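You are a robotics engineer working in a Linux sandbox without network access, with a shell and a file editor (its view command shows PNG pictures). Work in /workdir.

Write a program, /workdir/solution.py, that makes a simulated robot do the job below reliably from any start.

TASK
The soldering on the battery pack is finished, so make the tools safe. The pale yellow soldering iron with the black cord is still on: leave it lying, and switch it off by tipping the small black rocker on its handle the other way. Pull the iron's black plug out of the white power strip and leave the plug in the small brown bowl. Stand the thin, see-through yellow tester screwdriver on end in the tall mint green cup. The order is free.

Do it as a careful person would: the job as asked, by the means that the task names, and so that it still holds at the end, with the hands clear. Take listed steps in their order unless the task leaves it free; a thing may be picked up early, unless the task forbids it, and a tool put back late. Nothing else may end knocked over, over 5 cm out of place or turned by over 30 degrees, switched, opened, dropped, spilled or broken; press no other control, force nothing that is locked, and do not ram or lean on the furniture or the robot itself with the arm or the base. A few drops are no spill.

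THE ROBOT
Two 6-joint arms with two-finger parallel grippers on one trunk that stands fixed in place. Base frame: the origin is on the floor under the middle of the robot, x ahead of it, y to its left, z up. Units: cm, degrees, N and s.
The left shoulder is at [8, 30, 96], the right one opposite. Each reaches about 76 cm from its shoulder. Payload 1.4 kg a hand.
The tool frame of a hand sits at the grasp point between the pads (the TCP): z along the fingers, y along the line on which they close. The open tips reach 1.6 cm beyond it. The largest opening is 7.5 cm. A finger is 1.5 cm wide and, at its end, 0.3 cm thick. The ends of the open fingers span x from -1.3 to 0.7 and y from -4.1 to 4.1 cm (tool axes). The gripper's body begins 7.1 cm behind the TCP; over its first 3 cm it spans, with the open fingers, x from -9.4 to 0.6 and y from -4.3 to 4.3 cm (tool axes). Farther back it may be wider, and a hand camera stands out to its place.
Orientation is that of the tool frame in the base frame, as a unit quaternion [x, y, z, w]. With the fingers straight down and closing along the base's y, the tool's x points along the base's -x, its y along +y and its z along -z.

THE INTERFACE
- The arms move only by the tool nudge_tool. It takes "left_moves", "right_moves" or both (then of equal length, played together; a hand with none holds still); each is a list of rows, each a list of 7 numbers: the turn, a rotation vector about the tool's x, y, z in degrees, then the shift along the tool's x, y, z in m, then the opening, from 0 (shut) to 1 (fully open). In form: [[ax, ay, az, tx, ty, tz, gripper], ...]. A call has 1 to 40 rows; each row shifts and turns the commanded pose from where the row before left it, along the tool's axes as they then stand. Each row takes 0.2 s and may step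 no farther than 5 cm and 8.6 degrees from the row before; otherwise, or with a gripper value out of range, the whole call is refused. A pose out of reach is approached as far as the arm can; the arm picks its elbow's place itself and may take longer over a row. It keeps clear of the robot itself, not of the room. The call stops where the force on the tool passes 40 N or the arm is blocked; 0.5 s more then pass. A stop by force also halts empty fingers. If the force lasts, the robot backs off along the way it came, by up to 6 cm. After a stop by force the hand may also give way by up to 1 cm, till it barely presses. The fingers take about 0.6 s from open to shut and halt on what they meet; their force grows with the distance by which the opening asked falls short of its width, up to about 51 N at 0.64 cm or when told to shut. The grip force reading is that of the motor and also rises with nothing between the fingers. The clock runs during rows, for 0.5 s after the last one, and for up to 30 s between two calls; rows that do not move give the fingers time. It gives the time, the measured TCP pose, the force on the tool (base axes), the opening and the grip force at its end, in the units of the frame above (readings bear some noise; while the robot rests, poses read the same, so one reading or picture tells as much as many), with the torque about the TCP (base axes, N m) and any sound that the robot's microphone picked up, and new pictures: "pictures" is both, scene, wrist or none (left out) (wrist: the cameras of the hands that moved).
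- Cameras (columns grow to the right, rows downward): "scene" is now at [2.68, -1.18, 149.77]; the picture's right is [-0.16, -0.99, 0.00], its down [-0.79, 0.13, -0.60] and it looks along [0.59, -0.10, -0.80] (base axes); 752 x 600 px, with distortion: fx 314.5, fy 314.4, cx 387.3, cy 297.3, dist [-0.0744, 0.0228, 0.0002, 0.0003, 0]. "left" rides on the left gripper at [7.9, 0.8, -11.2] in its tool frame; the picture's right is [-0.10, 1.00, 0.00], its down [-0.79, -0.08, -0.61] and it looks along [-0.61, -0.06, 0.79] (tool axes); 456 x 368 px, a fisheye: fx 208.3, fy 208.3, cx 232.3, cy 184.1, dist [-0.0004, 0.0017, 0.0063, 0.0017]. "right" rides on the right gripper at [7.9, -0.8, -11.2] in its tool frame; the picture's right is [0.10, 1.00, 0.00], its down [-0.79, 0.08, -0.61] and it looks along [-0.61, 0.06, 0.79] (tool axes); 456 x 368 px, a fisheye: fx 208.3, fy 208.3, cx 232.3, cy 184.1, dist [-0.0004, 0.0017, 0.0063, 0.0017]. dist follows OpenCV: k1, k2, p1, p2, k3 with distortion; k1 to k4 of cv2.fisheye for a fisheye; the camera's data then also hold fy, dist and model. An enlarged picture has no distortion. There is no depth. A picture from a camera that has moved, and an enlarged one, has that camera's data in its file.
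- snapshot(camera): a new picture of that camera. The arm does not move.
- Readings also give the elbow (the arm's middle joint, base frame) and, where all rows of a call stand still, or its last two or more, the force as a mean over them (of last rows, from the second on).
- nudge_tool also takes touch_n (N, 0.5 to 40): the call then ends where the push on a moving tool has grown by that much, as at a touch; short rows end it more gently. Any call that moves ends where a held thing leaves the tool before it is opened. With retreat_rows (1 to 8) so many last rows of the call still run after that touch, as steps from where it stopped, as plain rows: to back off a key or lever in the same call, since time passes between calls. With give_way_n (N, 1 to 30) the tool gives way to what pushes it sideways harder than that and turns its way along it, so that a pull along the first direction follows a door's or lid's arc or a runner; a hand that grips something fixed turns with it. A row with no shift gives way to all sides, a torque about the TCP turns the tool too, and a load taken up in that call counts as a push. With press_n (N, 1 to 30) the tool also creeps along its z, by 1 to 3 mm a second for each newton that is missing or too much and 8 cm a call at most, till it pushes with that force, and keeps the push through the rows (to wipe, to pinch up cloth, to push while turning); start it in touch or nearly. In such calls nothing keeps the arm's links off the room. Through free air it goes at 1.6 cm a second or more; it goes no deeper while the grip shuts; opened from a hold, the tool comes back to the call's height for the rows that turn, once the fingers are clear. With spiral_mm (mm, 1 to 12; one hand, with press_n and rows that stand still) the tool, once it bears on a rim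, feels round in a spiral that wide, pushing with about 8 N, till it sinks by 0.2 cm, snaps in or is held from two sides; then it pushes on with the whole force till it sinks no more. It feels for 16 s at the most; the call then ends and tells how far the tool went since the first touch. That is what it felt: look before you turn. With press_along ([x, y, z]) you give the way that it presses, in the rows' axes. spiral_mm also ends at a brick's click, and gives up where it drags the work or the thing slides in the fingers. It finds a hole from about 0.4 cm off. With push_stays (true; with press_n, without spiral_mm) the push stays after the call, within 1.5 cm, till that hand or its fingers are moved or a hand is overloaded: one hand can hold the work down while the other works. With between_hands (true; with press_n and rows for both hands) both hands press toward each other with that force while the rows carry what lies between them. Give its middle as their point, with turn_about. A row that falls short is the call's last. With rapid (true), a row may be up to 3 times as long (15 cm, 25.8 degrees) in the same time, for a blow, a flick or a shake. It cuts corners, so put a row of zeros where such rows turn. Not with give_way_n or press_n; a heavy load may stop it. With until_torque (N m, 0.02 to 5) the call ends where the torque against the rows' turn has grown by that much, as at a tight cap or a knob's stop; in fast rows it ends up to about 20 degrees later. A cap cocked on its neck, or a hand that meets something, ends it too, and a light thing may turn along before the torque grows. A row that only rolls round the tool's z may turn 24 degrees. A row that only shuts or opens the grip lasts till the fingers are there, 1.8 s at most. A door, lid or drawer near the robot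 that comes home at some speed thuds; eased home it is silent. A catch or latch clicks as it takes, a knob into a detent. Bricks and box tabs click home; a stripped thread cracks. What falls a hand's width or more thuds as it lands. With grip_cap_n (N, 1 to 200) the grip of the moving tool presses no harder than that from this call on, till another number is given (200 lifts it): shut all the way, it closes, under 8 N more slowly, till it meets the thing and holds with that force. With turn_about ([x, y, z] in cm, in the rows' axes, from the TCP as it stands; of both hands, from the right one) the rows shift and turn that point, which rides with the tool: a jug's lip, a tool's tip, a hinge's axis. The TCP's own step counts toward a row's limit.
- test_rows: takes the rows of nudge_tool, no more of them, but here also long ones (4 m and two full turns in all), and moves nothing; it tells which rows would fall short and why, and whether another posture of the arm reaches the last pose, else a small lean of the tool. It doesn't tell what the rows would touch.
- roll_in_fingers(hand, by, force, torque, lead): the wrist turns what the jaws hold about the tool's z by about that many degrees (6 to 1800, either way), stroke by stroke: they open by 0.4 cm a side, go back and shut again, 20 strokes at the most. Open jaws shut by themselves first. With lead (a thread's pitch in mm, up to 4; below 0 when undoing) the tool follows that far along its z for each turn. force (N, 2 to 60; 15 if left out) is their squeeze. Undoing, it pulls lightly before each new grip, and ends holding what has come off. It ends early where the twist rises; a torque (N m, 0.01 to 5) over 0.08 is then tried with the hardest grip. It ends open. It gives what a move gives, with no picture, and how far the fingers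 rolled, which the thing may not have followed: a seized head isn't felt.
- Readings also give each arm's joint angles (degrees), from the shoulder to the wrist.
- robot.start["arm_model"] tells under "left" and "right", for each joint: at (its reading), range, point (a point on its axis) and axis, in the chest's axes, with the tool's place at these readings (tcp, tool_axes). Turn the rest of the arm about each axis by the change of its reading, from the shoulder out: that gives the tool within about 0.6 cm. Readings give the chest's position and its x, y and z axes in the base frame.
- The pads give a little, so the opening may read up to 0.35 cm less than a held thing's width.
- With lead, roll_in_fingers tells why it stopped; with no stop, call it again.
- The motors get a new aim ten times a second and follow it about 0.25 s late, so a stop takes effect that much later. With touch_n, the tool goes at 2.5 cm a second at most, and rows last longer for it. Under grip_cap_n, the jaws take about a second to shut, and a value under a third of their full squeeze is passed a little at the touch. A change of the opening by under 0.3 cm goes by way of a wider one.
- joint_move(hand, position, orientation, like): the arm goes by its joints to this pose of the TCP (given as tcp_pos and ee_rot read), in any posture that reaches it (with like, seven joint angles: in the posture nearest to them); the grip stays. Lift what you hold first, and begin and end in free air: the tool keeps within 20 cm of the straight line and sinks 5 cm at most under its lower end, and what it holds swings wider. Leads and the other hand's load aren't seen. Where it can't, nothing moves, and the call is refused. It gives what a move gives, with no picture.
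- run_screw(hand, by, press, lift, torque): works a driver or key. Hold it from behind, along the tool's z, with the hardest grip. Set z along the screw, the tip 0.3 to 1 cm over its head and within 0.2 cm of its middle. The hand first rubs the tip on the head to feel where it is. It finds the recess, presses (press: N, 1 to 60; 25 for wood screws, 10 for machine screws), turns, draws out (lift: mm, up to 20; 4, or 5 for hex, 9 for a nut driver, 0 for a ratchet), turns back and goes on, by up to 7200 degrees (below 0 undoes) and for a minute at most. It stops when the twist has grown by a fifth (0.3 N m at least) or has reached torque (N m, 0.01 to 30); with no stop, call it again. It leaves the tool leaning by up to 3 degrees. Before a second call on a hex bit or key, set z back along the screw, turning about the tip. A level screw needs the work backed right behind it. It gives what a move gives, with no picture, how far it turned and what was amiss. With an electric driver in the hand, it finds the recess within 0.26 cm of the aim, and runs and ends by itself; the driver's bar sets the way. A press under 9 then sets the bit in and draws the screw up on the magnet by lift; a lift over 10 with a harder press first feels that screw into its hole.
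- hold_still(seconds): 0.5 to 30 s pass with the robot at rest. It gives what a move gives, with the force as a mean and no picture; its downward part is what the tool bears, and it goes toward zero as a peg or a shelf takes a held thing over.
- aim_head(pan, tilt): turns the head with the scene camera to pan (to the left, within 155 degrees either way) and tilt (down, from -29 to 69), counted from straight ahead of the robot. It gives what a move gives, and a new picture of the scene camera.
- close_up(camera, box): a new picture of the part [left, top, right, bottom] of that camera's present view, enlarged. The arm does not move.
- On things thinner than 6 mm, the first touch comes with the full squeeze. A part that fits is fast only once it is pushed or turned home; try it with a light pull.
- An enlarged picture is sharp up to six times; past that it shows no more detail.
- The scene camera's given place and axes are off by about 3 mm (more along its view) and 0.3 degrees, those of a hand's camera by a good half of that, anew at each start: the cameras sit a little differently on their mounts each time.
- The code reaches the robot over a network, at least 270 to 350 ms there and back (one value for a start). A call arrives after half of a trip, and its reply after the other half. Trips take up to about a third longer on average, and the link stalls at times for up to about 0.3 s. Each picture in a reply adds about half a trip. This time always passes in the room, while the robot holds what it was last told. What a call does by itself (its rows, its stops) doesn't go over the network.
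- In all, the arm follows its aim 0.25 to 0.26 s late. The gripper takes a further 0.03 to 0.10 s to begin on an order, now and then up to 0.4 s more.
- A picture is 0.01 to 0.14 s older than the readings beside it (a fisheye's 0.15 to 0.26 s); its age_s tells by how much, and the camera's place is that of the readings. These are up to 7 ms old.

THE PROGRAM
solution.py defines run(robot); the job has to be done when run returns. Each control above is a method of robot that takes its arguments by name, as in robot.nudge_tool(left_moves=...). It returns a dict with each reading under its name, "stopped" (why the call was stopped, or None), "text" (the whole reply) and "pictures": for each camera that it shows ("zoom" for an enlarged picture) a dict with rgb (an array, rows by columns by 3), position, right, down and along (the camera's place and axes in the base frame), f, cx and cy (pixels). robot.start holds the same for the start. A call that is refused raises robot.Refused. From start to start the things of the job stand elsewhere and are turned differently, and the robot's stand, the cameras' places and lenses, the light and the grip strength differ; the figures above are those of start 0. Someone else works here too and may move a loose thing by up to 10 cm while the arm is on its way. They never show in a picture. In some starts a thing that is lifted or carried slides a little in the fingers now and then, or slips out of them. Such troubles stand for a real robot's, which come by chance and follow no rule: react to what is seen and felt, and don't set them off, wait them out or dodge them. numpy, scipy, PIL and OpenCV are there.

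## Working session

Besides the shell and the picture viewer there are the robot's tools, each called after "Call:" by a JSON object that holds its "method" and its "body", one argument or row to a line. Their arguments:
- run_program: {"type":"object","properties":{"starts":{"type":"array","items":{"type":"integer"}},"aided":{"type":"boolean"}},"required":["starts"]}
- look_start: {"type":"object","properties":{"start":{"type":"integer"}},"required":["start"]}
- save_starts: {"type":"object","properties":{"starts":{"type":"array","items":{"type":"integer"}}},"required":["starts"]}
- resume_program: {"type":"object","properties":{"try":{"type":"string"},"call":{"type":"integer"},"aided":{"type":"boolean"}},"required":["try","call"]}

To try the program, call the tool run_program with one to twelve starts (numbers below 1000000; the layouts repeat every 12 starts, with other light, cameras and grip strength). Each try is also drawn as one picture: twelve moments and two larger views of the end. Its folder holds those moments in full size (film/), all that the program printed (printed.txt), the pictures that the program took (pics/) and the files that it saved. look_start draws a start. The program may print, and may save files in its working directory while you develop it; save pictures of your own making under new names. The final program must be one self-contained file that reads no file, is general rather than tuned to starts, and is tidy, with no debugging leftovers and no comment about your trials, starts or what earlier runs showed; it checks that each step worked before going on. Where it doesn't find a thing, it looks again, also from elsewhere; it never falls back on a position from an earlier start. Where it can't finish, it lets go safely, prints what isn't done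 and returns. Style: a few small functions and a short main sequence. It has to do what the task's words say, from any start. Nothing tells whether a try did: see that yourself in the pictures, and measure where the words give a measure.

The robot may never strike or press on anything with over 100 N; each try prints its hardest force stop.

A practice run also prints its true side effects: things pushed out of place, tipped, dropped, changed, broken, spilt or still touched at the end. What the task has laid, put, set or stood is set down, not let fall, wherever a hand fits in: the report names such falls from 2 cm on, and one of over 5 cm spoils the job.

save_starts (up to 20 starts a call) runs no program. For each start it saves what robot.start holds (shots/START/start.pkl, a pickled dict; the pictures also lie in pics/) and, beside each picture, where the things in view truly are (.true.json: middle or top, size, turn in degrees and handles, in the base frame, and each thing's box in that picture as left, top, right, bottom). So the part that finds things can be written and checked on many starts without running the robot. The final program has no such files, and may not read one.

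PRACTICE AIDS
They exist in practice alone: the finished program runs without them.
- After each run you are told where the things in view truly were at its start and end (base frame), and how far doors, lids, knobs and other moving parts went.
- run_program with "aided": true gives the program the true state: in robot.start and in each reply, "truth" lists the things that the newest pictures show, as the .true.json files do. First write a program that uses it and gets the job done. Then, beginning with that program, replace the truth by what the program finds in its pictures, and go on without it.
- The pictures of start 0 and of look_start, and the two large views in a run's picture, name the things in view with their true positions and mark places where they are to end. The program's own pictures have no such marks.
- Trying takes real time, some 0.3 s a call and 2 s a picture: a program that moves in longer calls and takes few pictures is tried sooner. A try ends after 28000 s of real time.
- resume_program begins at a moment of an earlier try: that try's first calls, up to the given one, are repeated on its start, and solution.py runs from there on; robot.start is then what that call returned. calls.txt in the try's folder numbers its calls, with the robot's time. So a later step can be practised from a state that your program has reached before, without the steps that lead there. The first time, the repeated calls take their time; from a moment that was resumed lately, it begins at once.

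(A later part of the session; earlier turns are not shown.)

Call:
{"method": "run_program", "body": {
  "starts": [5023,6093,6117,6037,6094,6105,6079,6112,6136,6104,6040,6059]
}}

```text
start 5023: the program ran to its end; ended at 198 s after 85 calls; force stops 0; side effects: none; picture: runs/034_start5023/film.png
truly, at the start (base frame, cm): iron switch middle [40.5, -11.4, 77.3], turned to 12.0 degrees (shut -12.0, open 12.0); iron plug middle [74.5, -45.5, 79.6], turned -90.0 degrees; brown scrap bowl middle [63.7, -31.9, 76.4], turned -37.0 degrees; neon mains tester middle [51.3, 4.4, 75.7], turned -81.0 degrees; mint pen cup middle [59.7, -11.4, 79.6], turned 86.0 degrees; yellow balance wire middle [37.8, 14.0, 79.5]; tweezers leg middle [38.7, 23.7, 75.4], turned to -0.0 degrees (shut 0.0, open 5.0); steel tweezers middle [38.7, 25.1, 75.4], turned -69.0 degrees; white balance wire middle [37.2, 11.5, 79.7]; red power lead middle [32.5, 11.2, 79.0]; grey power lead middle [45.9, 19.1, 77.9]; grey spare knob middle [46.6, 44.0, 78.5], turned to -0.0 degrees (shut -135.0, open 135.0); bare battery pack middle [39.7, 12.4, 77.3], turned -106.0 degrees; work lamp head middle [61.2, 24.4, 91.9], turned to -0.0 degrees (shut -35.0, open 35.0); direct socket middle [51.4, 43.2, 80.5], turned -88.0 degrees; black spare knob middle [46.5, 46.6, 78.5], turned to -0.0 degrees (shut -135.0, open 135.0)
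truly, at the end (base frame, cm): iron switch middle [40.4, -11.5, 77.3], turned to -12.0 degrees (shut -12.0, open 12.0); iron plug middle [64.9, -32.3, 76.7], turned -156.0 degrees; brown scrap bowl middle [63.7, -31.9, 76.4], turned -37.0 degrees; neon mains tester middle [59.2, -12.3, 81.8], turned -121.0 degrees; mint pen cup middle [59.7, -11.4, 79.6], turned 86.0 degrees; black spare knob middle [46.5, 46.6, 78.5], turned to -0.0 degrees (shut -135.0, open 135.0); grey spare knob middle [46.6, 44.0, 78.5], turned to -0.0 degrees (shut -135.0, open 135.0); bulb-limited socket middle [51.2, 49.7, 80.5], turned -88.0 degrees; test bulb middle [57.0, 50.4, 87.6], turned -88.0 degrees; direct socket middle [51.4, 43.2, 80.5], turned -88.0 degrees; mains test box middle [53.4, 47.2, 79.6], turned -88.0 degrees; finished battery pack middle [45.0, -57.0, 78.6], turned -80.0 degrees; red half case middle [45.0, -47.8, 76.0], turned -87.0 degrees; finished battery pack middle [48.0, -70.0, 78.6], turned -104.0 degrees; tweezers leg middle [38.7, 23.7, 75.4], turned to -0.0 degrees (shut 0.0, open 5.0); steel tweezers middle [38.7, 25.1, 75.4], turned -69.0 degrees
truly, parts that move: iron switch turns from -12 (shut) to 12 (open) degrees: 12 at the start, -12 to 12 on the way, -12 at the end; tweezers leg turns from 0 (shut) to 5 (open) degrees: -0 at the start, -0 to -0 on the way, -0 at the end; grey spare knob turns from -135 (shut) to 135 (open) degrees: -0 at the start, -0 to -0 on the way, -0 at the end; work lamp head turns from -35 (shut) to 35 (open) degrees: -0 at the start, -0 to -0 on the way, -0 at the end; black spare knob turns from -135 (shut) to 135 (open) degrees: -0 at the start, -0 to -0 on the way, -0 at the end; power strip switch turns from -12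 (shut) to 12 (open) degrees: 12 at the start, 12 to 12 on the way, 12 at the end; glue gun trigger turns from 0 (shut) to 20 (open) degrees: -0 at the start, -0 to -0 on the way, -0 at the end
Done: switching the iron off
Done: leaving its plug in the bowl
Done: standing the tester in the cup

start 6093: the program ran to its end; ended at 211 s after 89 calls; force stops 0; side effects: none; picture: runs/034_start6093/film.png
truly, at the start (base frame, cm): iron switch middle [40.5, -6.4, 77.3], turned to 12.0 degrees (shut -12.0, open 12.0); iron plug middle [74.5, -40.5, 79.6], turned -90.0 degrees; brown scrap bowl middle [58.7, -32.1, 76.4], turned 178.0 degrees; neon mains tester middle [51.3, 9.4, 75.7], turned -81.0 degrees; mint pen cup middle [63.6, -7.8, 79.6], turned -137.0 degrees; red power lead middle [32.5, 16.2, 79.0]; tweezers leg middle [38.7, 28.7, 75.4], turned to -0.0 degrees (shut 0.0, open 5.0); steel tweezers middle [38.7, 30.1, 75.4], turned -69.0 degrees; grey power lead middle [45.9, 24.1, 77.9]; bare battery pack middle [39.7, 17.4, 77.3], turned -106.0 degrees; work lamp head middle [61.2, 29.4, 91.9], turned to -0.0 degrees (shut -35.0, open 35.0); solder wire middle [51.3, 24.2, 78.0]; battery case lid middle [50.2, 32.2, 76.5], turned 88.0 degrees; glue gun cord middle [49.8, 35.2, 75.1]; soldering iron middle [42.8, -1.7, 76.0], turned -118.0 degrees; grey spare knob middle [46.6, 49.0, 78.5], turned to -0.0 degrees (shut -135.0, open 135.0)
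truly, at the end (base frame, cm): iron switch middle [40.4, -6.5, 77.3], turned to -12.0 degrees (shut -12.0, open 12.0); iron plug middle [60.3, -31.9, 76.9], turned -139.0 degrees; brown scrap bowl middle [58.7, -32.1, 76.4], turned 178.0 degrees; neon mains tester middle [62.6, -7.5, 81.8], turned 163.0 degrees; mint pen cup middle [63.6, -7.8, 79.6], turned -137.0 degrees; black spare knob middle [46.5, 51.6, 78.5], turned to -0.0 degrees (shut -135.0, open 135.0); grey spare knob middle [46.6, 49.0, 78.5], turned to -0.0 degrees (shut -135.0, open 135.0); bulb-limited socket middle [51.2, 54.7, 80.5], turned -88.0 degrees; direct socket middle [51.4, 48.2, 80.5], turned -88.0 degrees; test bulb middle [57.0, 55.4, 87.6], turned -88.0 degrees; mains test box middle [53.4, 52.2, 79.6], turned -88.0 degrees; finished battery pack middle [45.0, -52.0, 78.6], turned -80.0 degrees; tweezers leg middle [38.7, 28.7, 75.4], turned to -0.0 degrees (shut 0.0, open 5.0); steel tweezers middle [38.7, 30.1, 75.4], turned -69.0 degrees; glue gun cord middle [49.8, 35.2, 75.1]; glue gun plug middle [53.4, 38.7, 75.8], turned -98.0 degrees
truly, parts that move: iron switch turns from -12 (shut) to 12 (open) degrees: 12 at the start, -12 to 12 on the way, -12 at the end; tweezers leg turns from 0 (shut) to 5 (open) degrees: -0 at the start, -0 to -0 on the way, -0 at the end; work lamp head turns from -35 (shut) to 35 (open) degrees: -0 at the start, -0 to -0 on the way, -0 at the end; grey spare knob turns from -135 (shut) to 135 (open) degrees: -0 at the start, -0 to -0 on the way, -0 at the end; black spare knob turns from -135 (shut) to 135 (open) degrees: -0 at the start, -0 to -0 on the way, -0 at the end; power strip switch turns from -12 (shut) to 12 (open) degrees: 12 at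 the start, 12 to 12 on the way, 12 at the end; glue gun trigger turns from 0 (shut) to 20 (open) degrees: -0 at the start, -0 to -0 on the way, -0 at the end
The arm hides the held tester; going by the grasp.
Done: switching the iron off
Done: leaving its plug in the bowl
Done: standing the tester in the cup

start 6117: the program ran to its end; ended at 232 s after 101 calls; force stops 1, the hardest at 40 N; side effects: none; picture: runs/034_start6117/film.png
truly, at the start (base frame, cm): iron switch middle [40.5, -6.4, 77.3], turned to 12.0 degrees (shut -12.0, open 12.0); iron plug middle [74.5, -40.5, 79.6], turned -90.0 degrees; brown scrap bowl middle [58.7, -32.1, 76.4], turned 178.0 degrees; neon mains tester middle [51.3, 9.4, 75.7], turned -81.0 degrees; mint pen cup middle [63.6, -7.8, 79.6], turned -137.0 degrees; yellow balance wire middle [37.8, 19.0, 79.5]; white balance wire middle [37.2, 16.5, 79.7]; red power lead middle [32.5, 16.2, 79.0]; tweezers leg middle [38.7, 28.7, 75.4], turned to -0.0 degrees (shut 0.0, open 5.0); steel tweezers middle [38.7, 30.1, 75.4], turned -69.0 degrees; grey power lead middle [45.9, 24.1, 77.9]; bare battery pack middle [39.7, 17.4, 77.3], turned -106.0 degrees; work lamp head middle [61.2, 29.3, 91.9], turned to -0.0 degrees (shut -35.0, open 35.0); solder wire middle [51.3, 24.2, 78.0]; soldering iron middle [42.8, -1.7, 76.0], turned -118.0 degrees; battery case lid middle [50.2, 32.2, 76.5], turned 88.0 degrees
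truly, at the end (base frame, cm): iron switch middle [40.4, -6.5, 77.3], turned to -12.0 degrees (shut -12.0, open 12.0); iron plug middle [58.8, -31.6, 76.4], turned -150.0 degrees; brown scrap bowl middle [58.7, -32.1, 76.4], turned 178.0 degrees; neon mains tester middle [62.8, -8.6, 81.9], turned -153.0 degrees; mint pen cup middle [63.5, -7.8, 79.6], turned -137.0 degrees; black spare knob middle [46.6, 51.6, 78.5], turned to -0.0 degrees (shut -135.0, open 135.0); grey spare knob middle [46.6, 49.0, 78.5], turned to -0.0 degrees (shut -135.0, open 135.0); bulb-limited socket middle [51.2, 54.7, 80.5], turned -88.0 degrees; direct socket middle [51.4, 48.2, 80.5], turned -88.0 degrees; test bulb middle [57.1, 55.4, 87.6], turned -88.0 degrees; mains test box middle [53.4, 52.2, 79.6], turned -88.0 degrees; finished battery pack middle [45.0, -52.0, 78.6], turned -80.0 degrees; tweezers leg middle [38.7, 28.7, 75.4], turned to -0.0 degrees (shut 0.0, open 5.0); steel tweezers middle [38.7, 30.1, 75.4], turned -69.0 degrees; glue gun cord middle [49.8, 35.2, 75.1]; glue gun plug middle [53.4, 38.7, 75.8], turned -98.0 degrees
truly, parts that move: iron switch turns from -12 (shut) to 12 (open) degrees: 12 at the start, -12 to 12 on the way, -12 at the end; tweezers leg turns from 0 (shut) to 5 (open) degrees: -0 at the start, -0 to -0 on the way, -0 at the end; work lamp head turns from -35 (shut) to 35 (open) degrees: -0 at the start, -0 to -0 on the way, -0 at the end; grey spare knob turns from -135 (shut) to 135 (open) degrees: -0 at the start, -0 to -0 on the way, -0 at the end; black spare knob turns from -135 (shut) to 135 (open) degrees: -0 at the start, -0 to -0 on the way, -0 at the end; power strip switch turns from -12 (shut) to 12 (open) degrees: 12 at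 the start, 12 to 12 on the way, 12 at the end; glue gun trigger turns from 0 (shut) to 20 (open) degrees: -0 at the start, -0 to -0 on the way, -0 at the end
unplug: the hand was stopped
Done: switching the iron off
Done: leaving its plug in the bowl
Done: standing the tester in the cup

start 6037: the program ran to its end; ended at 207 s after 85 calls; force stops 0; side effects: none; picture: runs/034_start6037/film.png
truly, at the start (base frame, cm): iron switch middle [30.5, -6.4, 77.3], turned to 12.0 degrees (shut -12.0, open 12.0); iron plug middle [64.5, -40.5, 79.6], turned -90.0 degrees; brown scrap bowl middle [57.7, -29.6, 76.4], turned -137.0 degrees; neon mains tester middle [41.3, 9.4, 75.7], turned -81.0 degrees; mint pen cup middle [46.7, -10.6, 79.6], turned 135.0 degrees; work lamp head middle [51.2, 29.3, 91.9], turned to -0.0 degrees (shut -35.0, open 35.0); red balance wire middle [28.1, 18.1, 79.8]; yellow balance wire middle [27.8, 19.0, 79.5]; grey power lead middle [35.9, 24.1, 77.9]; white balance wire middle [27.2, 16.5, 79.7]; steel tweezers middle [28.7, 30.1, 75.4], turned -69.0 degrees; tweezers leg middle [28.7, 28.7, 75.4], turned to -0.0 degrees (shut 0.0, open 5.0); solder wire middle [41.3, 24.2, 78.0]; red power lead middle [22.5, 16.2, 79.0]; bare battery pack middle [29.7, 17.4, 77.3], turned -106.0 degrees; battery case lid middle [40.2, 32.2, 76.5], turned 88.0 degrees
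truly, at the end (base frame, cm): iron switch middle [30.4, -6.5, 77.3], turned to -12.0 degrees (shut -12.0, open 12.0); iron plug middle [58.2, -29.2, 76.5], turned -150.0 degrees; brown scrap bowl middle [57.7, -29.6, 76.4], turned -137.0 degrees; neon mains tester middle [46.1, -9.6, 81.8], turned 127.0 degrees; mint pen cup middle [46.6, -10.5, 79.6], turned 135.0 degrees; test bulb middle [47.1, 55.4, 87.6], turned -88.0 degrees; black spare knob middle [36.6, 51.6, 78.5], turned to -0.0 degrees (shut -135.0, open 135.0); grey spare knob middle [36.6, 49.0, 78.5], turned to -0.0 degrees (shut -135.0, open 135.0); bulb-limited socket middle [41.2, 54.7, 80.5], turned -88.0 degrees; direct socket middle [41.4, 48.2, 80.5], turned -88.0 degrees; mains test box middle [43.4, 52.2, 79.6], turned -88.0 degrees; finished battery pack middle [35.0, -52.0, 78.6], turned -80.0 degrees; finished battery pack middle [38.0, -65.0, 78.6], turned -104.0 degrees; 5 volt power module middle [58.5, 54.7, 90.2], turned -90.0 degrees; glue gun plug middle [43.4, 38.7, 75.8], turned -98.0 degrees; glue gun cord middle [39.8, 35.2, 75.1]
truly, parts that move: iron switch turns from -12 (shut) to 12 (open) degrees: 12 at the start, -12 to 12 on the way, -12 at the end; work lamp head turns from -35 (shut) to 35 (open) degrees: -0 at the start, -0 to -0 on the way, -0 at the end; tweezers leg turns from 0 (shut) to 5 (open) degrees: -0 at the start, -0 to -0 on the way, -0 at the end; black spare knob turns from -135 (shut) to 135 (open) degrees: -0 at the start, -0 to -0 on the way, -0 at the end; grey spare knob turns from -135 (shut) to 135 (open) degrees: -0 at the start, -0 to -0 on the way, -0 at the end; power strip switch turns from -12 (shut) to 12 (open) degrees: 12 at the start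, 12 to 12 on the way, 12 at the end; glue gun trigger turns from 0 (shut) to 20 (open) degrees: -0 at the start, -0 to -0 on the way, -0 at the end
Done: switching the iron off
Done: leaving its plug in the bowl
Done: standing the tester in the cup

start 6094: the program ran to its end; ended at 214 s after 90 calls; force stops 0; side effects: none; picture: runs/034_start6094/film.png
truly, at the start (base frame, cm): iron switch middle [35.5, -6.4, 77.3], turned to 12.0 degrees (shut -12.0, open 12.0); iron plug middle [69.5, -40.5, 79.6], turned -90.0 degrees; brown scrap bowl middle [64.9, -31.5, 76.4], turned -159.0 degrees; neon mains tester middle [47.8, 6.8, 75.7], turned -99.0 degrees; mint pen cup middle [57.1, -7.8, 79.6], turned -88.0 degrees; yellow balance wire middle [32.8, 19.0, 79.5]; white balance wire middle [32.2, 16.5, 79.7]; red power lead middle [27.5, 16.2, 79.0]; grey power lead middle [40.9, 24.1, 77.9]; tweezers leg middle [33.7, 28.7, 75.4], turned to -0.0 degrees (shut 0.0, open 5.0); steel tweezers middle [33.7, 30.1, 75.4], turned -69.0 degrees; work lamp head middle [56.2, 29.3, 91.9], turned to -0.0 degrees (shut -35.0, open 35.0); bare battery pack middle [34.7, 17.4, 77.3], turned -106.0 degrees; solder wire middle [46.3, 24.2, 78.0]; pink wire offcut middle [42.1, 25.0, 75.1]; battery case lid middle [45.2, 32.2, 76.5], turned 88.0 degrees
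truly, at the end (base frame, cm): iron switch middle [35.4, -6.5, 77.3], turned to -12.0 degrees (shut -12.0, open 12.0); iron plug middle [66.3, -32.4, 77.0], turned -107.0 degrees; brown scrap bowl middle [64.8, -31.5, 76.4], turned -160.0 degrees; neon mains tester middle [56.7, -6.8, 81.8], turned 116.0 degrees; mint pen cup middle [57.1, -7.7, 79.6], turned -88.0 degrees; black spare knob middle [41.6, 51.6, 78.5], turned to -0.0 degrees (shut -135.0, open 135.0); grey spare knob middle [41.6, 49.0, 78.5], turned to -0.0 degrees (shut -135.0, open 135.0); test bulb middle [52.1, 55.4, 87.6], turned -88.0 degrees; bulb-limited socket middle [46.2, 54.7, 80.5], turned -88.0 degrees; direct socket middle [46.4, 48.2, 80.5], turned -88.0 degrees; mains test box middle [48.4, 52.2, 79.6], turned -88.0 degrees; finished battery pack middle [40.0, -52.0, 78.6], turned -80.0 degrees; finished battery pack middle [43.0, -65.0, 78.6], turned -104.0 degrees; glue gun plug middle [48.4, 38.7, 75.8], turned -98.0 degrees; steel tweezers middle [33.7, 30.1, 75.4], turned -69.0 degrees; tweezers leg middle [33.7, 28.7, 75.4], turned to -0.0 degrees (shut 0.0, open 5.0)
truly, parts that move: iron switch turns from -12 (shut) to 12 (open) degrees: 12 at the start, -12 to 12 on the way, -12 at the end; tweezers leg turns from 0 (shut) to 5 (open) degrees: -0 at the start, -0 to -0 on the way, -0 at the end; work lamp head turns from -35 (shut) to 35 (open) degrees: -0 at the start, -0 to -0 on the way, -0 at the end; black spare knob turns from -135 (shut) to 135 (open) degrees: -0 at the start, -0 to -0 on the way, -0 at the end; grey spare knob turns from -135 (shut) to 135 (open) degrees: -0 at the start, -0 to -0 on the way, -0 at the end; power strip switch turns from -12 (shut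) to 12 (open) degrees: 12 at the start, 12 to 12 on the way, 12 at the end; glue gun trigger turns from 0 (shut) to 20 (open) degrees: -0 at the start, -0 to -0 on the way, -0 at the end
Done: switching the iron off
Done: leaving its plug in the bowl
Done: standing the tester in the cup

start 6105: the program ran to its end; ended at 231 s after 100 calls; force stops 1, the hardest at 40 N; side effects: none; picture: runs/034_start6105/film.png
truly, at the start (base frame, cm): iron switch middle [40.5, -6.4, 77.3], turned to 12.0 degrees (shut -12.0, open 12.0); iron plug middle [74.5, -40.5, 79.6], turned -90.0 degrees; brown scrap bowl middle [58.7, -32.1, 76.4], turned 178.0 degrees; neon mains tester middle [51.3, 9.4, 75.7], turned -81.0 degrees; mint pen cup middle [63.6, -7.8, 79.6], turned -137.0 degrees; white balance wire middle [37.2, 16.5, 79.7]; red power lead middle [32.5, 16.2, 79.0]; tweezers leg middle [38.7, 28.7, 75.4], turned to -0.0 degrees (shut 0.0, open 5.0); steel tweezers middle [38.7, 30.1, 75.4], turned -69.0 degrees; grey power lead middle [45.9, 24.1, 77.9]; bare battery pack middle [39.7, 17.4, 77.3], turned -106.0 degrees; work lamp head middle [61.2, 29.4, 91.9], turned to -0.0 degrees (shut -35.0, open 35.0); pink wire offcut middle [47.1, 25.0, 75.1]; solder wire middle [51.3, 24.2, 78.0]; battery case lid middle [50.2, 32.2, 76.5], turned 88.0 degrees; glue gun cord middle [49.8, 35.2, 75.1]
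truly, at the end (base frame, cm): iron switch middle [40.4, -6.5, 77.3], turned to -12.0 degrees (shut -12.0, open 12.0); iron plug middle [59.0, -31.6, 76.5], turned -148.0 degrees; brown scrap bowl middle [58.7, -32.1, 76.4], turned 178.0 degrees; neon mains tester middle [62.7, -7.3, 81.8], turned 157.0 degrees; mint pen cup middle [63.6, -7.8, 79.6], turned -137.0 degrees; black spare knob middle [46.5, 51.6, 78.5], turned to -0.0 degrees (shut -135.0, open 135.0); grey spare knob middle [46.6, 49.0, 78.5], turned to -0.0 degrees (shut -135.0, open 135.0); bulb-limited socket middle [51.2, 54.7, 80.5], turned -88.0 degrees; direct socket middle [51.4, 48.2, 80.5], turned -88.0 degrees; test bulb middle [57.0, 55.4, 87.6], turned -88.0 degrees; mains test box middle [53.4, 52.2, 79.6], turned -88.0 degrees; finished battery pack middle [45.0, -52.0, 78.6], turned -80.0 degrees; tweezers leg middle [38.7, 28.7, 75.4], turned to -0.0 degrees (shut 0.0, open 5.0); steel tweezers middle [38.7, 30.1, 75.4], turned -69.0 degrees; glue gun cord middle [49.8, 35.2, 75.1]; glue gun plug middle [53.4, 38.7, 75.8], turned -98.0 degrees
truly, parts that move: iron switch turns from -12 (shut) to 12 (open) degrees: 12 at the start, -12 to 12 on the way, -12 at the end; tweezers leg turns from 0 (shut) to 5 (open) degrees: -0 at the start, -0 to -0 on the way, -0 at the end; work lamp head turns from -35 (shut) to 35 (open) degrees: -0 at the start, -0 to -0 on the way, -0 at the end; black spare knob turns from -135 (shut) to 135 (open) degrees: -0 at the start, -0 to -0 on the way, -0 at the end; grey spare knob turns from -135 (shut) to 135 (open) degrees: -0 at the start, -0 to -0 on the way, -0 at the end; power strip switch turns from -12 (shut) to 12 (open) degrees: 12 at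 the start, 12 to 12 on the way, 12 at the end; glue gun trigger turns from 0 (shut) to 20 (open) degrees: -0 at the start, -0 to -0 on the way, -0 at the end
unplug: the hand was stopped
The arm hides the held tester; going by the grasp.
Done: switching the iron off
Done: leaving its plug in the bowl
Done: standing the tester in the cup

start 6079: the program ran to its end; ended at 196 s after 86 calls; force stops 0; side effects: none; picture: runs/034_start6079/film.png
truly, at the start (base frame, cm): iron switch middle [40.5, -11.4, 77.3], turned to 12.0 degrees (shut -12.0, open 12.0); iron plug middle [74.5, -45.5, 79.6], turned -90.0 degrees; brown scrap bowl middle [63.7, -31.9, 76.4], turned -37.0 degrees; neon mains tester middle [51.3, 4.4, 75.7], turned -81.0 degrees; mint pen cup middle [59.7, -11.4, 79.6], turned 86.0 degrees; tweezers leg middle [38.7, 23.7, 75.4], turned to -0.0 degrees (shut 0.0, open 5.0); steel tweezers middle [38.7, 25.1, 75.4], turned -69.0 degrees; white balance wire middle [37.2, 11.5, 79.7]; red power lead middle [32.5, 11.2, 79.0]; grey power lead middle [45.9, 19.1, 77.9]; soldering iron middle [42.8, -6.7, 76.0], turned -118.0 degrees; grey spare knob middle [46.6, 44.0, 78.5], turned to -0.0 degrees (shut -135.0, open 135.0); bare battery pack middle [39.7, 12.4, 77.3], turned -106.0 degrees; work lamp head middle [61.2, 24.4, 91.9], turned to -0.0 degrees (shut -35.0, open 35.0); direct socket middle [51.4, 43.2, 80.5], turned -88.0 degrees; black spare knob middle [46.5, 46.6, 78.5], turned to -0.0 degrees (shut -135.0, open 135.0)
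truly, at the end (base frame, cm): iron switch middle [40.4, -11.5, 77.3], turned to -12.0 degrees (shut -12.0, open 12.0); iron plug middle [64.7, -31.6, 76.7], turned -119.0 degrees; brown scrap bowl middle [63.7, -31.9, 76.4], turned -37.0 degrees; neon mains tester middle [58.0, -11.7, 82.3], turned -169.0 degrees; mint pen cup middle [59.7, -11.4, 79.6], turned 86.0 degrees; black spare knob middle [46.5, 46.6, 78.5], turned to -0.0 degrees (shut -135.0, open 135.0); grey spare knob middle [46.6, 44.0, 78.5], turned to -0.0 degrees (shut -135.0, open 135.0); bulb-limited socket middle [51.2, 49.7, 80.5], turned -88.0 degrees; test bulb middle [57.0, 50.4, 87.6], turned -88.0 degrees; direct socket middle [51.4, 43.2, 80.5], turned -88.0 degrees; finished battery pack middle [45.0, -57.0, 78.6], turned -80.0 degrees; mains test box middle [53.4, 47.2, 79.6], turned -88.0 degrees; red half case middle [45.0, -47.8, 76.0], turned -87.0 degrees; finished battery pack middle [48.0, -70.0, 78.6], turned -104.0 degrees; tweezers leg middle [38.7, 23.7, 75.4], turned to -0.0 degrees (shut 0.0, open 5.0); steel tweezers middle [38.7, 25.1, 75.4], turned -69.0 degrees
truly, parts that move: iron switch turns from -12 (shut) to 12 (open) degrees: 12 at the start, -12 to 12 on the way, -12 at the end; tweezers leg turns from 0 (shut) to 5 (open) degrees: -0 at the start, -0 to -0 on the way, -0 at the end; grey spare knob turns from -135 (shut) to 135 (open) degrees: -0 at the start, -0 to -0 on the way, -0 at the end; work lamp head turns from -35 (shut) to 35 (open) degrees: -0 at the start, -0 to -0 on the way, -0 at the end; black spare knob turns from -135 (shut) to 135 (open) degrees: -0 at the start, -0 to -0 on the way, -0 at the end; power strip switch turns from -12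 (shut) to 12 (open) degrees: 12 at the start, 12 to 12 on the way, 12 at the end; glue gun trigger turns from 0 (shut) to 20 (open) degrees: -0 at the start, -0 to -0 on the way, -0 at the end
Done: switching the iron off
Done: leaving its plug in the bowl
Done: standing the tester in the cup

start 6112: the program ran to its end; ended at 256 s after 110 calls; force stops 0; side effects: none; picture: runs/034_start6112/film.png
truly, at the start (base frame, cm): iron switch middle [35.5, -1.4, 77.3], turned to 12.0 degrees (shut -12.0, open 12.0); iron plug middle [69.5, -35.5, 79.6], turned -90.0 degrees; brown scrap bowl middle [67.6, -21.4, 76.4], turned 12.0 degrees; neon mains tester middle [46.3, 14.4, 75.7], turned -81.0 degrees; mint pen cup middle [56.2, -2.5, 79.6], turned 158.0 degrees; yellow balance wire middle [32.8, 24.0, 79.5]; white balance wire middle [32.2, 21.5, 79.7]; red power lead middle [27.5, 21.2, 79.0]; grey power lead middle [40.9, 29.1, 77.9]; bare battery pack middle [34.7, 22.4, 77.3], turned -106.0 degrees; tweezers leg middle [33.7, 33.7, 75.4], turned to -0.0 degrees (shut 0.0, open 5.0); work lamp head middle [56.2, 34.3, 91.9], turned to -0.0 degrees (shut -35.0, open 35.0); steel tweezers middle [33.7, 35.1, 75.4], turned -69.0 degrees; solder wire middle [46.3, 29.2, 78.0]; pink wire offcut middle [42.1, 30.0, 75.1]; solder spool middle [47.5, 29.0, 76.3], turned -90.0 degrees
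truly, at the end (base frame, cm): iron switch middle [35.4, -1.5, 77.3], turned to -12.0 degrees (shut -12.0, open 12.0); iron plug middle [68.7, -23.3, 78.2], turned -55.0 degrees; brown scrap bowl middle [67.6, -21.4, 76.4], turned 12.0 degrees; neon mains tester middle [55.9, -3.5, 81.8], turned -115.0 degrees; mint pen cup middle [56.2, -2.5, 79.6], turned 158.0 degrees; grey spare knob middle [41.6, 54.0, 78.5], turned to -0.0 degrees (shut -135.0, open 135.0); black spare knob middle [41.6, 56.6, 78.5], turned to -0.0 degrees (shut -135.0, open 135.0); direct socket middle [46.4, 53.2, 80.5], turned -88.0 degrees; test bulb middle [52.1, 60.4, 87.6], turned -88.0 degrees; bulb-limited socket middle [46.2, 59.7, 80.5], turned -88.0 degrees; steel tweezers middle [33.7, 35.1, 75.4], turned -69.0 degrees; tweezers leg middle [33.7, 33.7, 75.4], turned to -0.0 degrees (shut 0.0, open 5.0); mains test box middle [48.4, 57.2, 79.6], turned -88.0 degrees; glue gun cord middle [44.8, 40.2, 75.1]; glue gun plug middle [48.4, 43.7, 75.8], turned -98.0 degrees; work lamp head middle [56.2, 34.3, 91.9], turned to -0.0 degrees (shut -35.0, open 35.0)
truly, parts that move: iron switch turns from -12 (shut) to 12 (open) degrees: 12 at the start, -12 to 12 on the way, -12 at the end; tweezers leg turns from 0 (shut) to 5 (open) degrees: -0 at the start, -0 to -0 on the way, -0 at the end; work lamp head turns from -35 (shut) to 35 (open) degrees: -0 at the start, -0 to -0 on the way, -0 at the end; grey spare knob turns from -135 (shut) to 135 (open) degrees: -0 at the start, -0 to -0 on the way, -0 at the end; black spare knob turns from -135 (shut) to 135 (open) degrees: -0 at the start, -0 to -0 on the way, -0 at the end; power strip switch turns from -12 (shut) to 12 (open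) degrees: 12 at the start, 12 to 12 on the way, 12 at the end; glue gun trigger turns from 0 (shut) to 20 (open) degrees: -0 at the start, -0 to -0 on the way, -0 at the end
unplug: there is no safe way for the hand
unplug: there is no safe way for the hand
unplug: there is no safe way for the hand
unplug: there is no safe way for the hand
Done: switching the iron off
Not done: leaving its plug in the bowl
Done: standing the tester in the cup

start 6136: the program ran to its end; ended at 209 s after 83 calls; force stops 0; side effects: none; picture: runs/034_start6136/film.png
truly, at the start (base frame, cm): iron switch middle [35.5, -1.4, 77.3], turned to 12.0 degrees (shut -12.0, open 12.0); iron plug middle [69.5, -35.5, 79.6], turned -90.0 degrees; brown scrap bowl middle [67.6, -21.4, 76.4], turned 12.0 degrees; neon mains tester middle [46.3, 14.4, 75.7], turned -81.0 degrees; mint pen cup middle [56.2, -2.5, 79.6], turned 158.0 degrees; white balance wire middle [32.2, 21.5, 79.7]; red power lead middle [27.5, 21.2, 79.0]; grey power lead middle [40.9, 29.1, 77.9]; bare battery pack middle [34.7, 22.4, 77.3], turned -106.0 degrees; tweezers leg middle [33.7, 33.7, 75.4], turned to -0.0 degrees (shut 0.0, open 5.0); steel tweezers middle [33.7, 35.1, 75.4], turned -69.0 degrees; work lamp head middle [56.2, 34.4, 91.9], turned to -0.0 degrees (shut -35.0, open 35.0); pink wire offcut middle [42.1, 30.0, 75.1]; solder spool middle [47.5, 29.0, 76.3], turned -90.0 degrees; battery case lid middle [45.2, 37.2, 76.5], turned 88.0 degrees; soldering iron middle [37.8, 3.3, 76.0], turned -118.0 degrees
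truly, at the end (base frame, cm): iron switch middle [35.4, -1.5, 77.3], turned to -12.0 degrees (shut -12.0, open 12.0); iron plug middle [67.8, -20.2, 77.0], turned -84.0 degrees; brown scrap bowl middle [67.6, -21.4, 76.4], turned 12.0 degrees; neon mains tester middle [55.3, -2.0, 81.9], turned 169.0 degrees; mint pen cup middle [56.2, -2.5, 79.6], turned 158.0 degrees; grey spare knob middle [41.6, 54.0, 78.5], turned to -0.0 degrees (shut -135.0, open 135.0); black spare knob middle [41.5, 56.6, 78.5], turned to -0.0 degrees (shut -135.0, open 135.0); direct socket middle [46.4, 53.2, 80.5], turned -88.0 degrees; test bulb middle [52.0, 60.4, 87.6], turned -88.0 degrees; bulb-limited socket middle [46.2, 59.7, 80.5], turned -88.0 degrees; steel tweezers middle [33.7, 35.1, 75.4], turned -69.0 degrees; tweezers leg middle [33.7, 33.7, 75.4], turned to -0.0 degrees (shut 0.0, open 5.0); mains test box middle [48.4, 57.2, 79.6], turned -88.0 degrees; glue gun cord middle [44.8, 40.2, 75.1]; glue gun plug middle [48.4, 43.7, 75.8], turned -98.0 degrees; finished battery pack middle [40.0, -47.0, 78.6], turned -80.0 degrees
truly, parts that move: iron switch turns from -12 (shut) to 12 (open) degrees: 12 at the start, -12 to 12 on the way, -12 at the end; tweezers leg turns from 0 (shut) to 5 (open) degrees: -0 at the start, -0 to -0 on the way, -0 at the end; work lamp head turns from -35 (shut) to 35 (open) degrees: -0 at the start, -0 to -0 on the way, -0 at the end; grey spare knob turns from -135 (shut) to 135 (open) degrees: -0 at the start, -0 to -0 on the way, -0 at the end; black spare knob turns from -135 (shut) to 135 (open) degrees: -0 at the start, -0 to -0 on the way, -0 at the end; power strip switch turns from -12 (shut) to 12 (open) degrees: 12 at the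 start, 12 to 12 on the way, 12 at the end; glue gun trigger turns from 0 (shut) to 20 (open) degrees: -0 at the start, -0 to -0 on the way, -0 at the end
Done: switching the iron off
Done: leaving its plug in the bowl
Done: standing the tester in the cup

start 6104: the program ran to its end; ended at 210 s after 85 calls; force stops 0; side effects: none; picture: runs/034_start6104/film.png
truly, at the start (base frame, cm): iron switch middle [30.5, -6.4, 77.3], turned to 12.0 degrees (shut -12.0, open 12.0); iron plug middle [64.5, -40.5, 79.6], turned -90.0 degrees; brown scrap bowl middle [59.2, -27.6, 76.4], turned -4.0 degrees; neon mains tester middle [41.3, 9.4, 75.7], turned -81.0 degrees; mint pen cup middle [54.0, -15.7, 79.6], turned -93.0 degrees; work lamp head middle [51.2, 29.3, 91.9], turned to -0.0 degrees (shut -35.0, open 35.0); red balance wire middle [28.1, 18.1, 79.8]; yellow balance wire middle [27.8, 19.0, 79.5]; grey power lead middle [35.9, 24.1, 77.9]; white balance wire middle [27.2, 16.5, 79.7]; steel tweezers middle [28.7, 30.1, 75.4], turned -69.0 degrees; tweezers leg middle [28.7, 28.7, 75.4], turned to -0.0 degrees (shut 0.0, open 5.0); solder wire middle [41.3, 24.2, 78.0]; red power lead middle [22.5, 16.2, 79.0]; bare battery pack middle [29.7, 17.4, 77.3], turned -106.0 degrees; battery case lid middle [40.2, 32.2, 76.5], turned 88.0 degrees
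truly, at the end (base frame, cm): iron switch middle [30.4, -6.5, 77.3], turned to -12.0 degrees (shut -12.0, open 12.0); iron plug middle [60.4, -26.8, 76.6], turned -142.0 degrees; brown scrap bowl middle [59.2, -27.6, 76.4], turned -4.0 degrees; neon mains tester middle [53.9, -16.8, 81.8], turned -101.0 degrees; mint pen cup middle [54.0, -15.8, 79.6], turned -93.0 degrees; test bulb middle [47.1, 55.4, 87.6], turned -88.0 degrees; black spare knob middle [36.6, 51.6, 78.5], turned to -0.0 degrees (shut -135.0, open 135.0); grey spare knob middle [36.6, 49.0, 78.5], turned to -0.0 degrees (shut -135.0, open 135.0); bulb-limited socket middle [41.2, 54.7, 80.5], turned -88.0 degrees; direct socket middle [41.4, 48.2, 80.5], turned -88.0 degrees; mains test box middle [43.4, 52.2, 79.6], turned -88.0 degrees; finished battery pack middle [35.0, -52.0, 78.6], turned -80.0 degrees; finished battery pack middle [38.0, -65.0, 78.6], turned -104.0 degrees; 5 volt power module middle [58.5, 54.7, 90.2], turned -90.0 degrees; glue gun plug middle [43.4, 38.7, 75.8], turned -98.0 degrees; glue gun cord middle [39.8, 35.2, 75.1]
truly, parts that move: iron switch turns from -12 (shut) to 12 (open) degrees: 12 at the start, -12 to 12 on the way, -12 at the end; work lamp head turns from -35 (shut) to 35 (open) degrees: -0 at the start, -0 to -0 on the way, -0 at the end; tweezers leg turns from 0 (shut) to 5 (open) degrees: -0 at the start, -0 to -0 on the way, -0 at the end; black spare knob turns from -135 (shut) to 135 (open) degrees: -0 at the start, -0 to -0 on the way, -0 at the end; grey spare knob turns from -135 (shut) to 135 (open) degrees: -0 at the start, -0 to -0 on the way, -0 at the end; power strip switch turns from -12 (shut) to 12 (open) degrees: 12 at the start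, 12 to 12 on the way, 12 at the end; glue gun trigger turns from 0 (shut) to 20 (open) degrees: -0 at the start, -0 to -0 on the way, -0 at the end
Done: switching the iron off
Done: leaving its plug in the bowl
Done: standing the tester in the cup

start 6040: the program ran to its end; ended at 211 s after 87 calls; force stops 0; side effects: none; picture: runs/034_start6040/film.png
truly, at the start (base frame, cm): iron switch middle [35.5, -1.4, 77.3], turned to 12.0 degrees (shut -12.0, open 12.0); iron plug middle [69.5, -35.5, 79.6], turned -90.0 degrees; brown scrap bowl middle [67.6, -21.4, 76.4], turned 12.0 degrees; neon mains tester middle [46.3, 14.4, 75.7], turned -81.0 degrees; mint pen cup middle [56.2, -2.5, 79.6], turned 158.0 degrees; yellow balance wire middle [32.8, 24.0, 79.5]; white balance wire middle [32.2, 21.5, 79.7]; red power lead middle [27.5, 21.2, 79.0]; grey power lead middle [40.9, 29.1, 77.9]; bare battery pack middle [34.7, 22.4, 77.3], turned -106.0 degrees; tweezers leg middle [33.7, 33.7, 75.4], turned to -0.0 degrees (shut 0.0, open 5.0); work lamp head middle [56.2, 34.3, 91.9], turned to -0.0 degrees (shut -35.0, open 35.0); steel tweezers middle [33.7, 35.1, 75.4], turned -69.0 degrees; solder wire middle [46.3, 29.2, 78.0]; pink wire offcut middle [42.1, 30.0, 75.1]; solder spool middle [47.5, 29.0, 76.3], turned -90.0 degrees
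truly, at the end (base frame, cm): iron switch middle [35.4, -1.5, 77.3], turned to -12.0 degrees (shut -12.0, open 12.0); iron plug middle [67.4, -19.9, 77.0], turned -77.0 degrees; brown scrap bowl middle [67.6, -21.4, 76.4], turned 12.0 degrees; neon mains tester middle [56.5, -3.7, 81.9], turned -111.0 degrees; mint pen cup middle [56.2, -2.5, 79.6], turned 158.0 degrees; grey spare knob middle [41.6, 54.0, 78.5], turned to -0.0 degrees (shut -135.0, open 135.0); black spare knob middle [41.6, 56.6, 78.5], turned to -0.0 degrees (shut -135.0, open 135.0); direct socket middle [46.4, 53.2, 80.5], turned -88.0 degrees; test bulb middle [52.1, 60.4, 87.6], turned -88.0 degrees; bulb-limited socket middle [46.2, 59.7, 80.5], turned -88.0 degrees; steel tweezers middle [33.7, 35.1, 75.4], turned -69.0 degrees; tweezers leg middle [33.7, 33.7, 75.4], turned to -0.0 degrees (shut 0.0, open 5.0); mains test box middle [48.4, 57.2, 79.6], turned -88.0 degrees; glue gun cord middle [44.8, 40.2, 75.1]; glue gun plug middle [48.4, 43.7, 75.8], turned -98.0 degrees; finished battery pack middle [40.0, -47.0, 78.6], turned -80.0 degrees
truly, parts that move: iron switch turns from -12 (shut) to 12 (open) degrees: 12 at the start, -12 to 12 on the way, -12 at the end; tweezers leg turns from 0 (shut) to 5 (open) degrees: -0 at the start, -0 to -0 on the way, -0 at the end; work lamp head turns from -35 (shut) to 35 (open) degrees: -0 at the start, -0 to -0 on the way, -0 at the end; grey spare knob turns from -135 (shut) to 135 (open) degrees: -0 at the start, -0 to -0 on the way, -0 at the end; black spare knob turns from -135 (shut) to 135 (open) degrees: -0 at the start, -0 to -0 on the way, -0 at the end; power strip switch turns from -12 (shut) to 12 (open) degrees: 12 at the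 start, 12 to 12 on the way, 12 at the end; glue gun trigger turns from 0 (shut) to 20 (open) degrees: -0 at the start, -0 to -0 on the way, -0 at the end
Done: switching the iron off
Done: leaving its plug in the bowl
Done: standing the tester in the cup

start 6059: the program ran to its end; ended at 225 s after 93 calls; force stops 0; side effects: none; picture: runs/034_start6059/film.png
truly, at the start (base frame, cm): iron switch middle [35.5, -1.4, 77.3], turned to 12.0 degrees (shut -12.0, open 12.0); iron plug middle [69.5, -35.5, 79.6], turned -90.0 degrees; brown scrap bowl middle [55.4, -17.9, 76.4], turned -161.0 degrees; neon mains tester middle [47.6, 14.3, 75.7], turned -89.0 degrees; mint pen cup middle [62.0, -2.2, 79.6], turned -2.0 degrees; grey power lead middle [40.9, 29.1, 77.9]; solder wire middle [46.3, 29.2, 78.0]; red balance wire middle [33.1, 23.1, 79.8]; yellow balance wire middle [32.8, 24.0, 79.5]; pink wire offcut middle [42.1, 30.0, 75.1]; white balance wire middle [32.2, 21.5, 79.7]; solder spool middle [47.5, 29.0, 76.3], turned -90.0 degrees; bare battery pack middle [34.7, 22.4, 77.3], turned -106.0 degrees; steel tweezers middle [33.7, 35.1, 75.4], turned -69.0 degrees; tweezers leg middle [33.7, 33.7, 75.4], turned to -0.0 degrees (shut 0.0, open 5.0); battery case lid middle [45.2, 37.2, 76.5], turned 88.0 degrees
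truly, at the end (base frame, cm): iron switch middle [35.4, -1.5, 77.3], turned to -12.0 degrees (shut -12.0, open 12.0); iron plug middle [55.5, -18.4, 76.6], turned -176.0 degrees; brown scrap bowl middle [55.4, -17.9, 76.4], turned -161.0 degrees; neon mains tester middle [62.4, -1.0, 81.8], turned 44.0 degrees; mint pen cup middle [62.1, -2.1, 79.6], turned -2.0 degrees; grey spare knob middle [41.6, 54.0, 78.5], turned to -0.0 degrees (shut -135.0, open 135.0); black spare knob middle [41.5, 56.6, 78.5], turned to -0.0 degrees (shut -135.0, open 135.0); direct socket middle [46.4, 53.2, 80.5], turned -88.0 degrees; test bulb middle [52.0, 60.4, 87.6], turned -88.0 degrees; bulb-limited socket middle [46.2, 59.7, 80.5], turned -88.0 degrees; steel tweezers middle [33.7, 35.1, 75.4], turned -69.0 degrees; tweezers leg middle [33.7, 33.7, 75.4], turned to -0.0 degrees (shut 0.0, open 5.0); mains test box middle [48.4, 57.2, 79.6], turned -88.0 degrees; glue gun cord middle [44.8, 40.2, 75.1]; glue gun plug middle [48.4, 43.7, 75.8], turned -98.0 degrees; work lamp head middle [56.2, 34.4, 91.9], turned to -0.0 degrees (shut -35.0, open 35.0)
truly, parts that move: iron switch turns from -12 (shut) to 12 (open) degrees: 12 at the start, -12 to 12 on the way, -12 at the end; tweezers leg turns from 0 (shut) to 5 (open) degrees: -0 at the start, -0 to -0 on the way, -0 at the end; work lamp head turns from -35 (shut) to 35 (open) degrees: -0 at the start, -0 to -0 on the way, -0 at the end; grey spare knob turns from -135 (shut) to 135 (open) degrees: -0 at the start, -0 to -0 on the way, -0 at the end; black spare knob turns from -135 (shut) to 135 (open) degrees: -0 at the start, -0 to -0 on the way, -0 at the end; power strip switch turns from -12 (shut) to 12 (open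) degrees: 12 at the start, 12 to 12 on the way, 12 at the end; glue gun trigger turns from 0 (shut) to 20 (open) degrees: -0 at the start, -0 to -0 on the way, -0 at the end
Done: switching the iron off
Done: leaving its plug in the bowl
Done: standing the tester in the cup
```

```bash
cd /workdir && cat runs/034_start6117/calls.txt | cut -c1-260 | sed -n 20,60p; ls runs/034_start6117 runs/034_start6117/pics | head -80
```

```text
20 43.7 s nudge_tool
21 46.5 s nudge_tool
22 52.5 s nudge_tool
23 53.9 s aim_head
24 54.4 s close_up
25 54.9 s close_up
26 55.5 s close_up
27 56.0 s close_up
28 62.2 s nudge_tool
29 66.3 s nudge_tool
30 71.3 s nudge_tool
31 71.7 s close_up
32 74.3 s nudge_tool
33 74.6 s close_up
34 76.8 s nudge_tool
35 78.5 s nudge_tool
36 80.2 s nudge_tool
37 81.7 s nudge_tool
38 83.9 s nudge_tool
39 89.0 s nudge_tool
40 93.6 s nudge_tool
41 94.0 s close_up
42 96.2 s nudge_tool
43 98.2 s nudge_tool
44 102.6 s nudge_tool
45 108.4 s nudge_tool
46 109.7 s aim_head
47 110.3 s close_up
48 110.8 s close_up
49 111.2 s close_up
50 111.8 s close_up
51 120.4 s nudge_tool
52 124.9 s nudge_tool
53 125.2 s close_up
54 127.9 s nudge_tool
55 129.4 s nudge_tool
56 131.7 s nudge_tool
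57 133.4 s nudge_tool
58 135.1 s nudge_tool
59 136.4 s nudge_tool
60 138.4 s nudge_tool
runs/034_start6117:
calls.txt
film
film.png
pics
printed.txt
solution.py

runs/034_start6117/pics:
000_left.json
000_left.png
000_right.json
000_right.png
000_scene.json
000_scene.png
004_scene.json
004_scene.png
005_zoom.json
005_zoom.png
006_zoom.json
006_zoom.png
007_zoom.json
007_zoom.png
008_zoom.json
008_zoom.png
014_zoom.json
014_zoom.png
018_zoom.json
018_zoom.png
030_scene.json
030_scene.png
031_zoom.json
031_zoom.png
032_zoom.json
032_zoom.png
033_zoom.json
033_zoom.png
034_zoom.json
034_zoom.png
040_zoom.json
040_zoom.png
042_zoom.json
042_zoom.png
053_zoom.json
053_zoom.png
061_scene.json
061_scene.png
062_zoom.json
062_zoom.png
063_zoom.json
063_zoom.png
064_zoom.json
064_zoom.png
065_zoom.json
065_zoom.png
069_zoom.json
069_zoom.png
083_scene.json
083_scene.png
084_zoom.json
084_zoom.png
085_zoom.json
085_zoom.png
086_zoom.json
086_zoom.png
087_zoom.json
087_zoom.png
093_zoom.json
093_zoom.png
096_zoom.json
096_zoom.png
109_zoom.json
109_zoom.png
110_zoom.json
110_zoom.png
111_zoom.json
111_zoom.png
122_scene.json
122_scene.png
123_zoom.json
```

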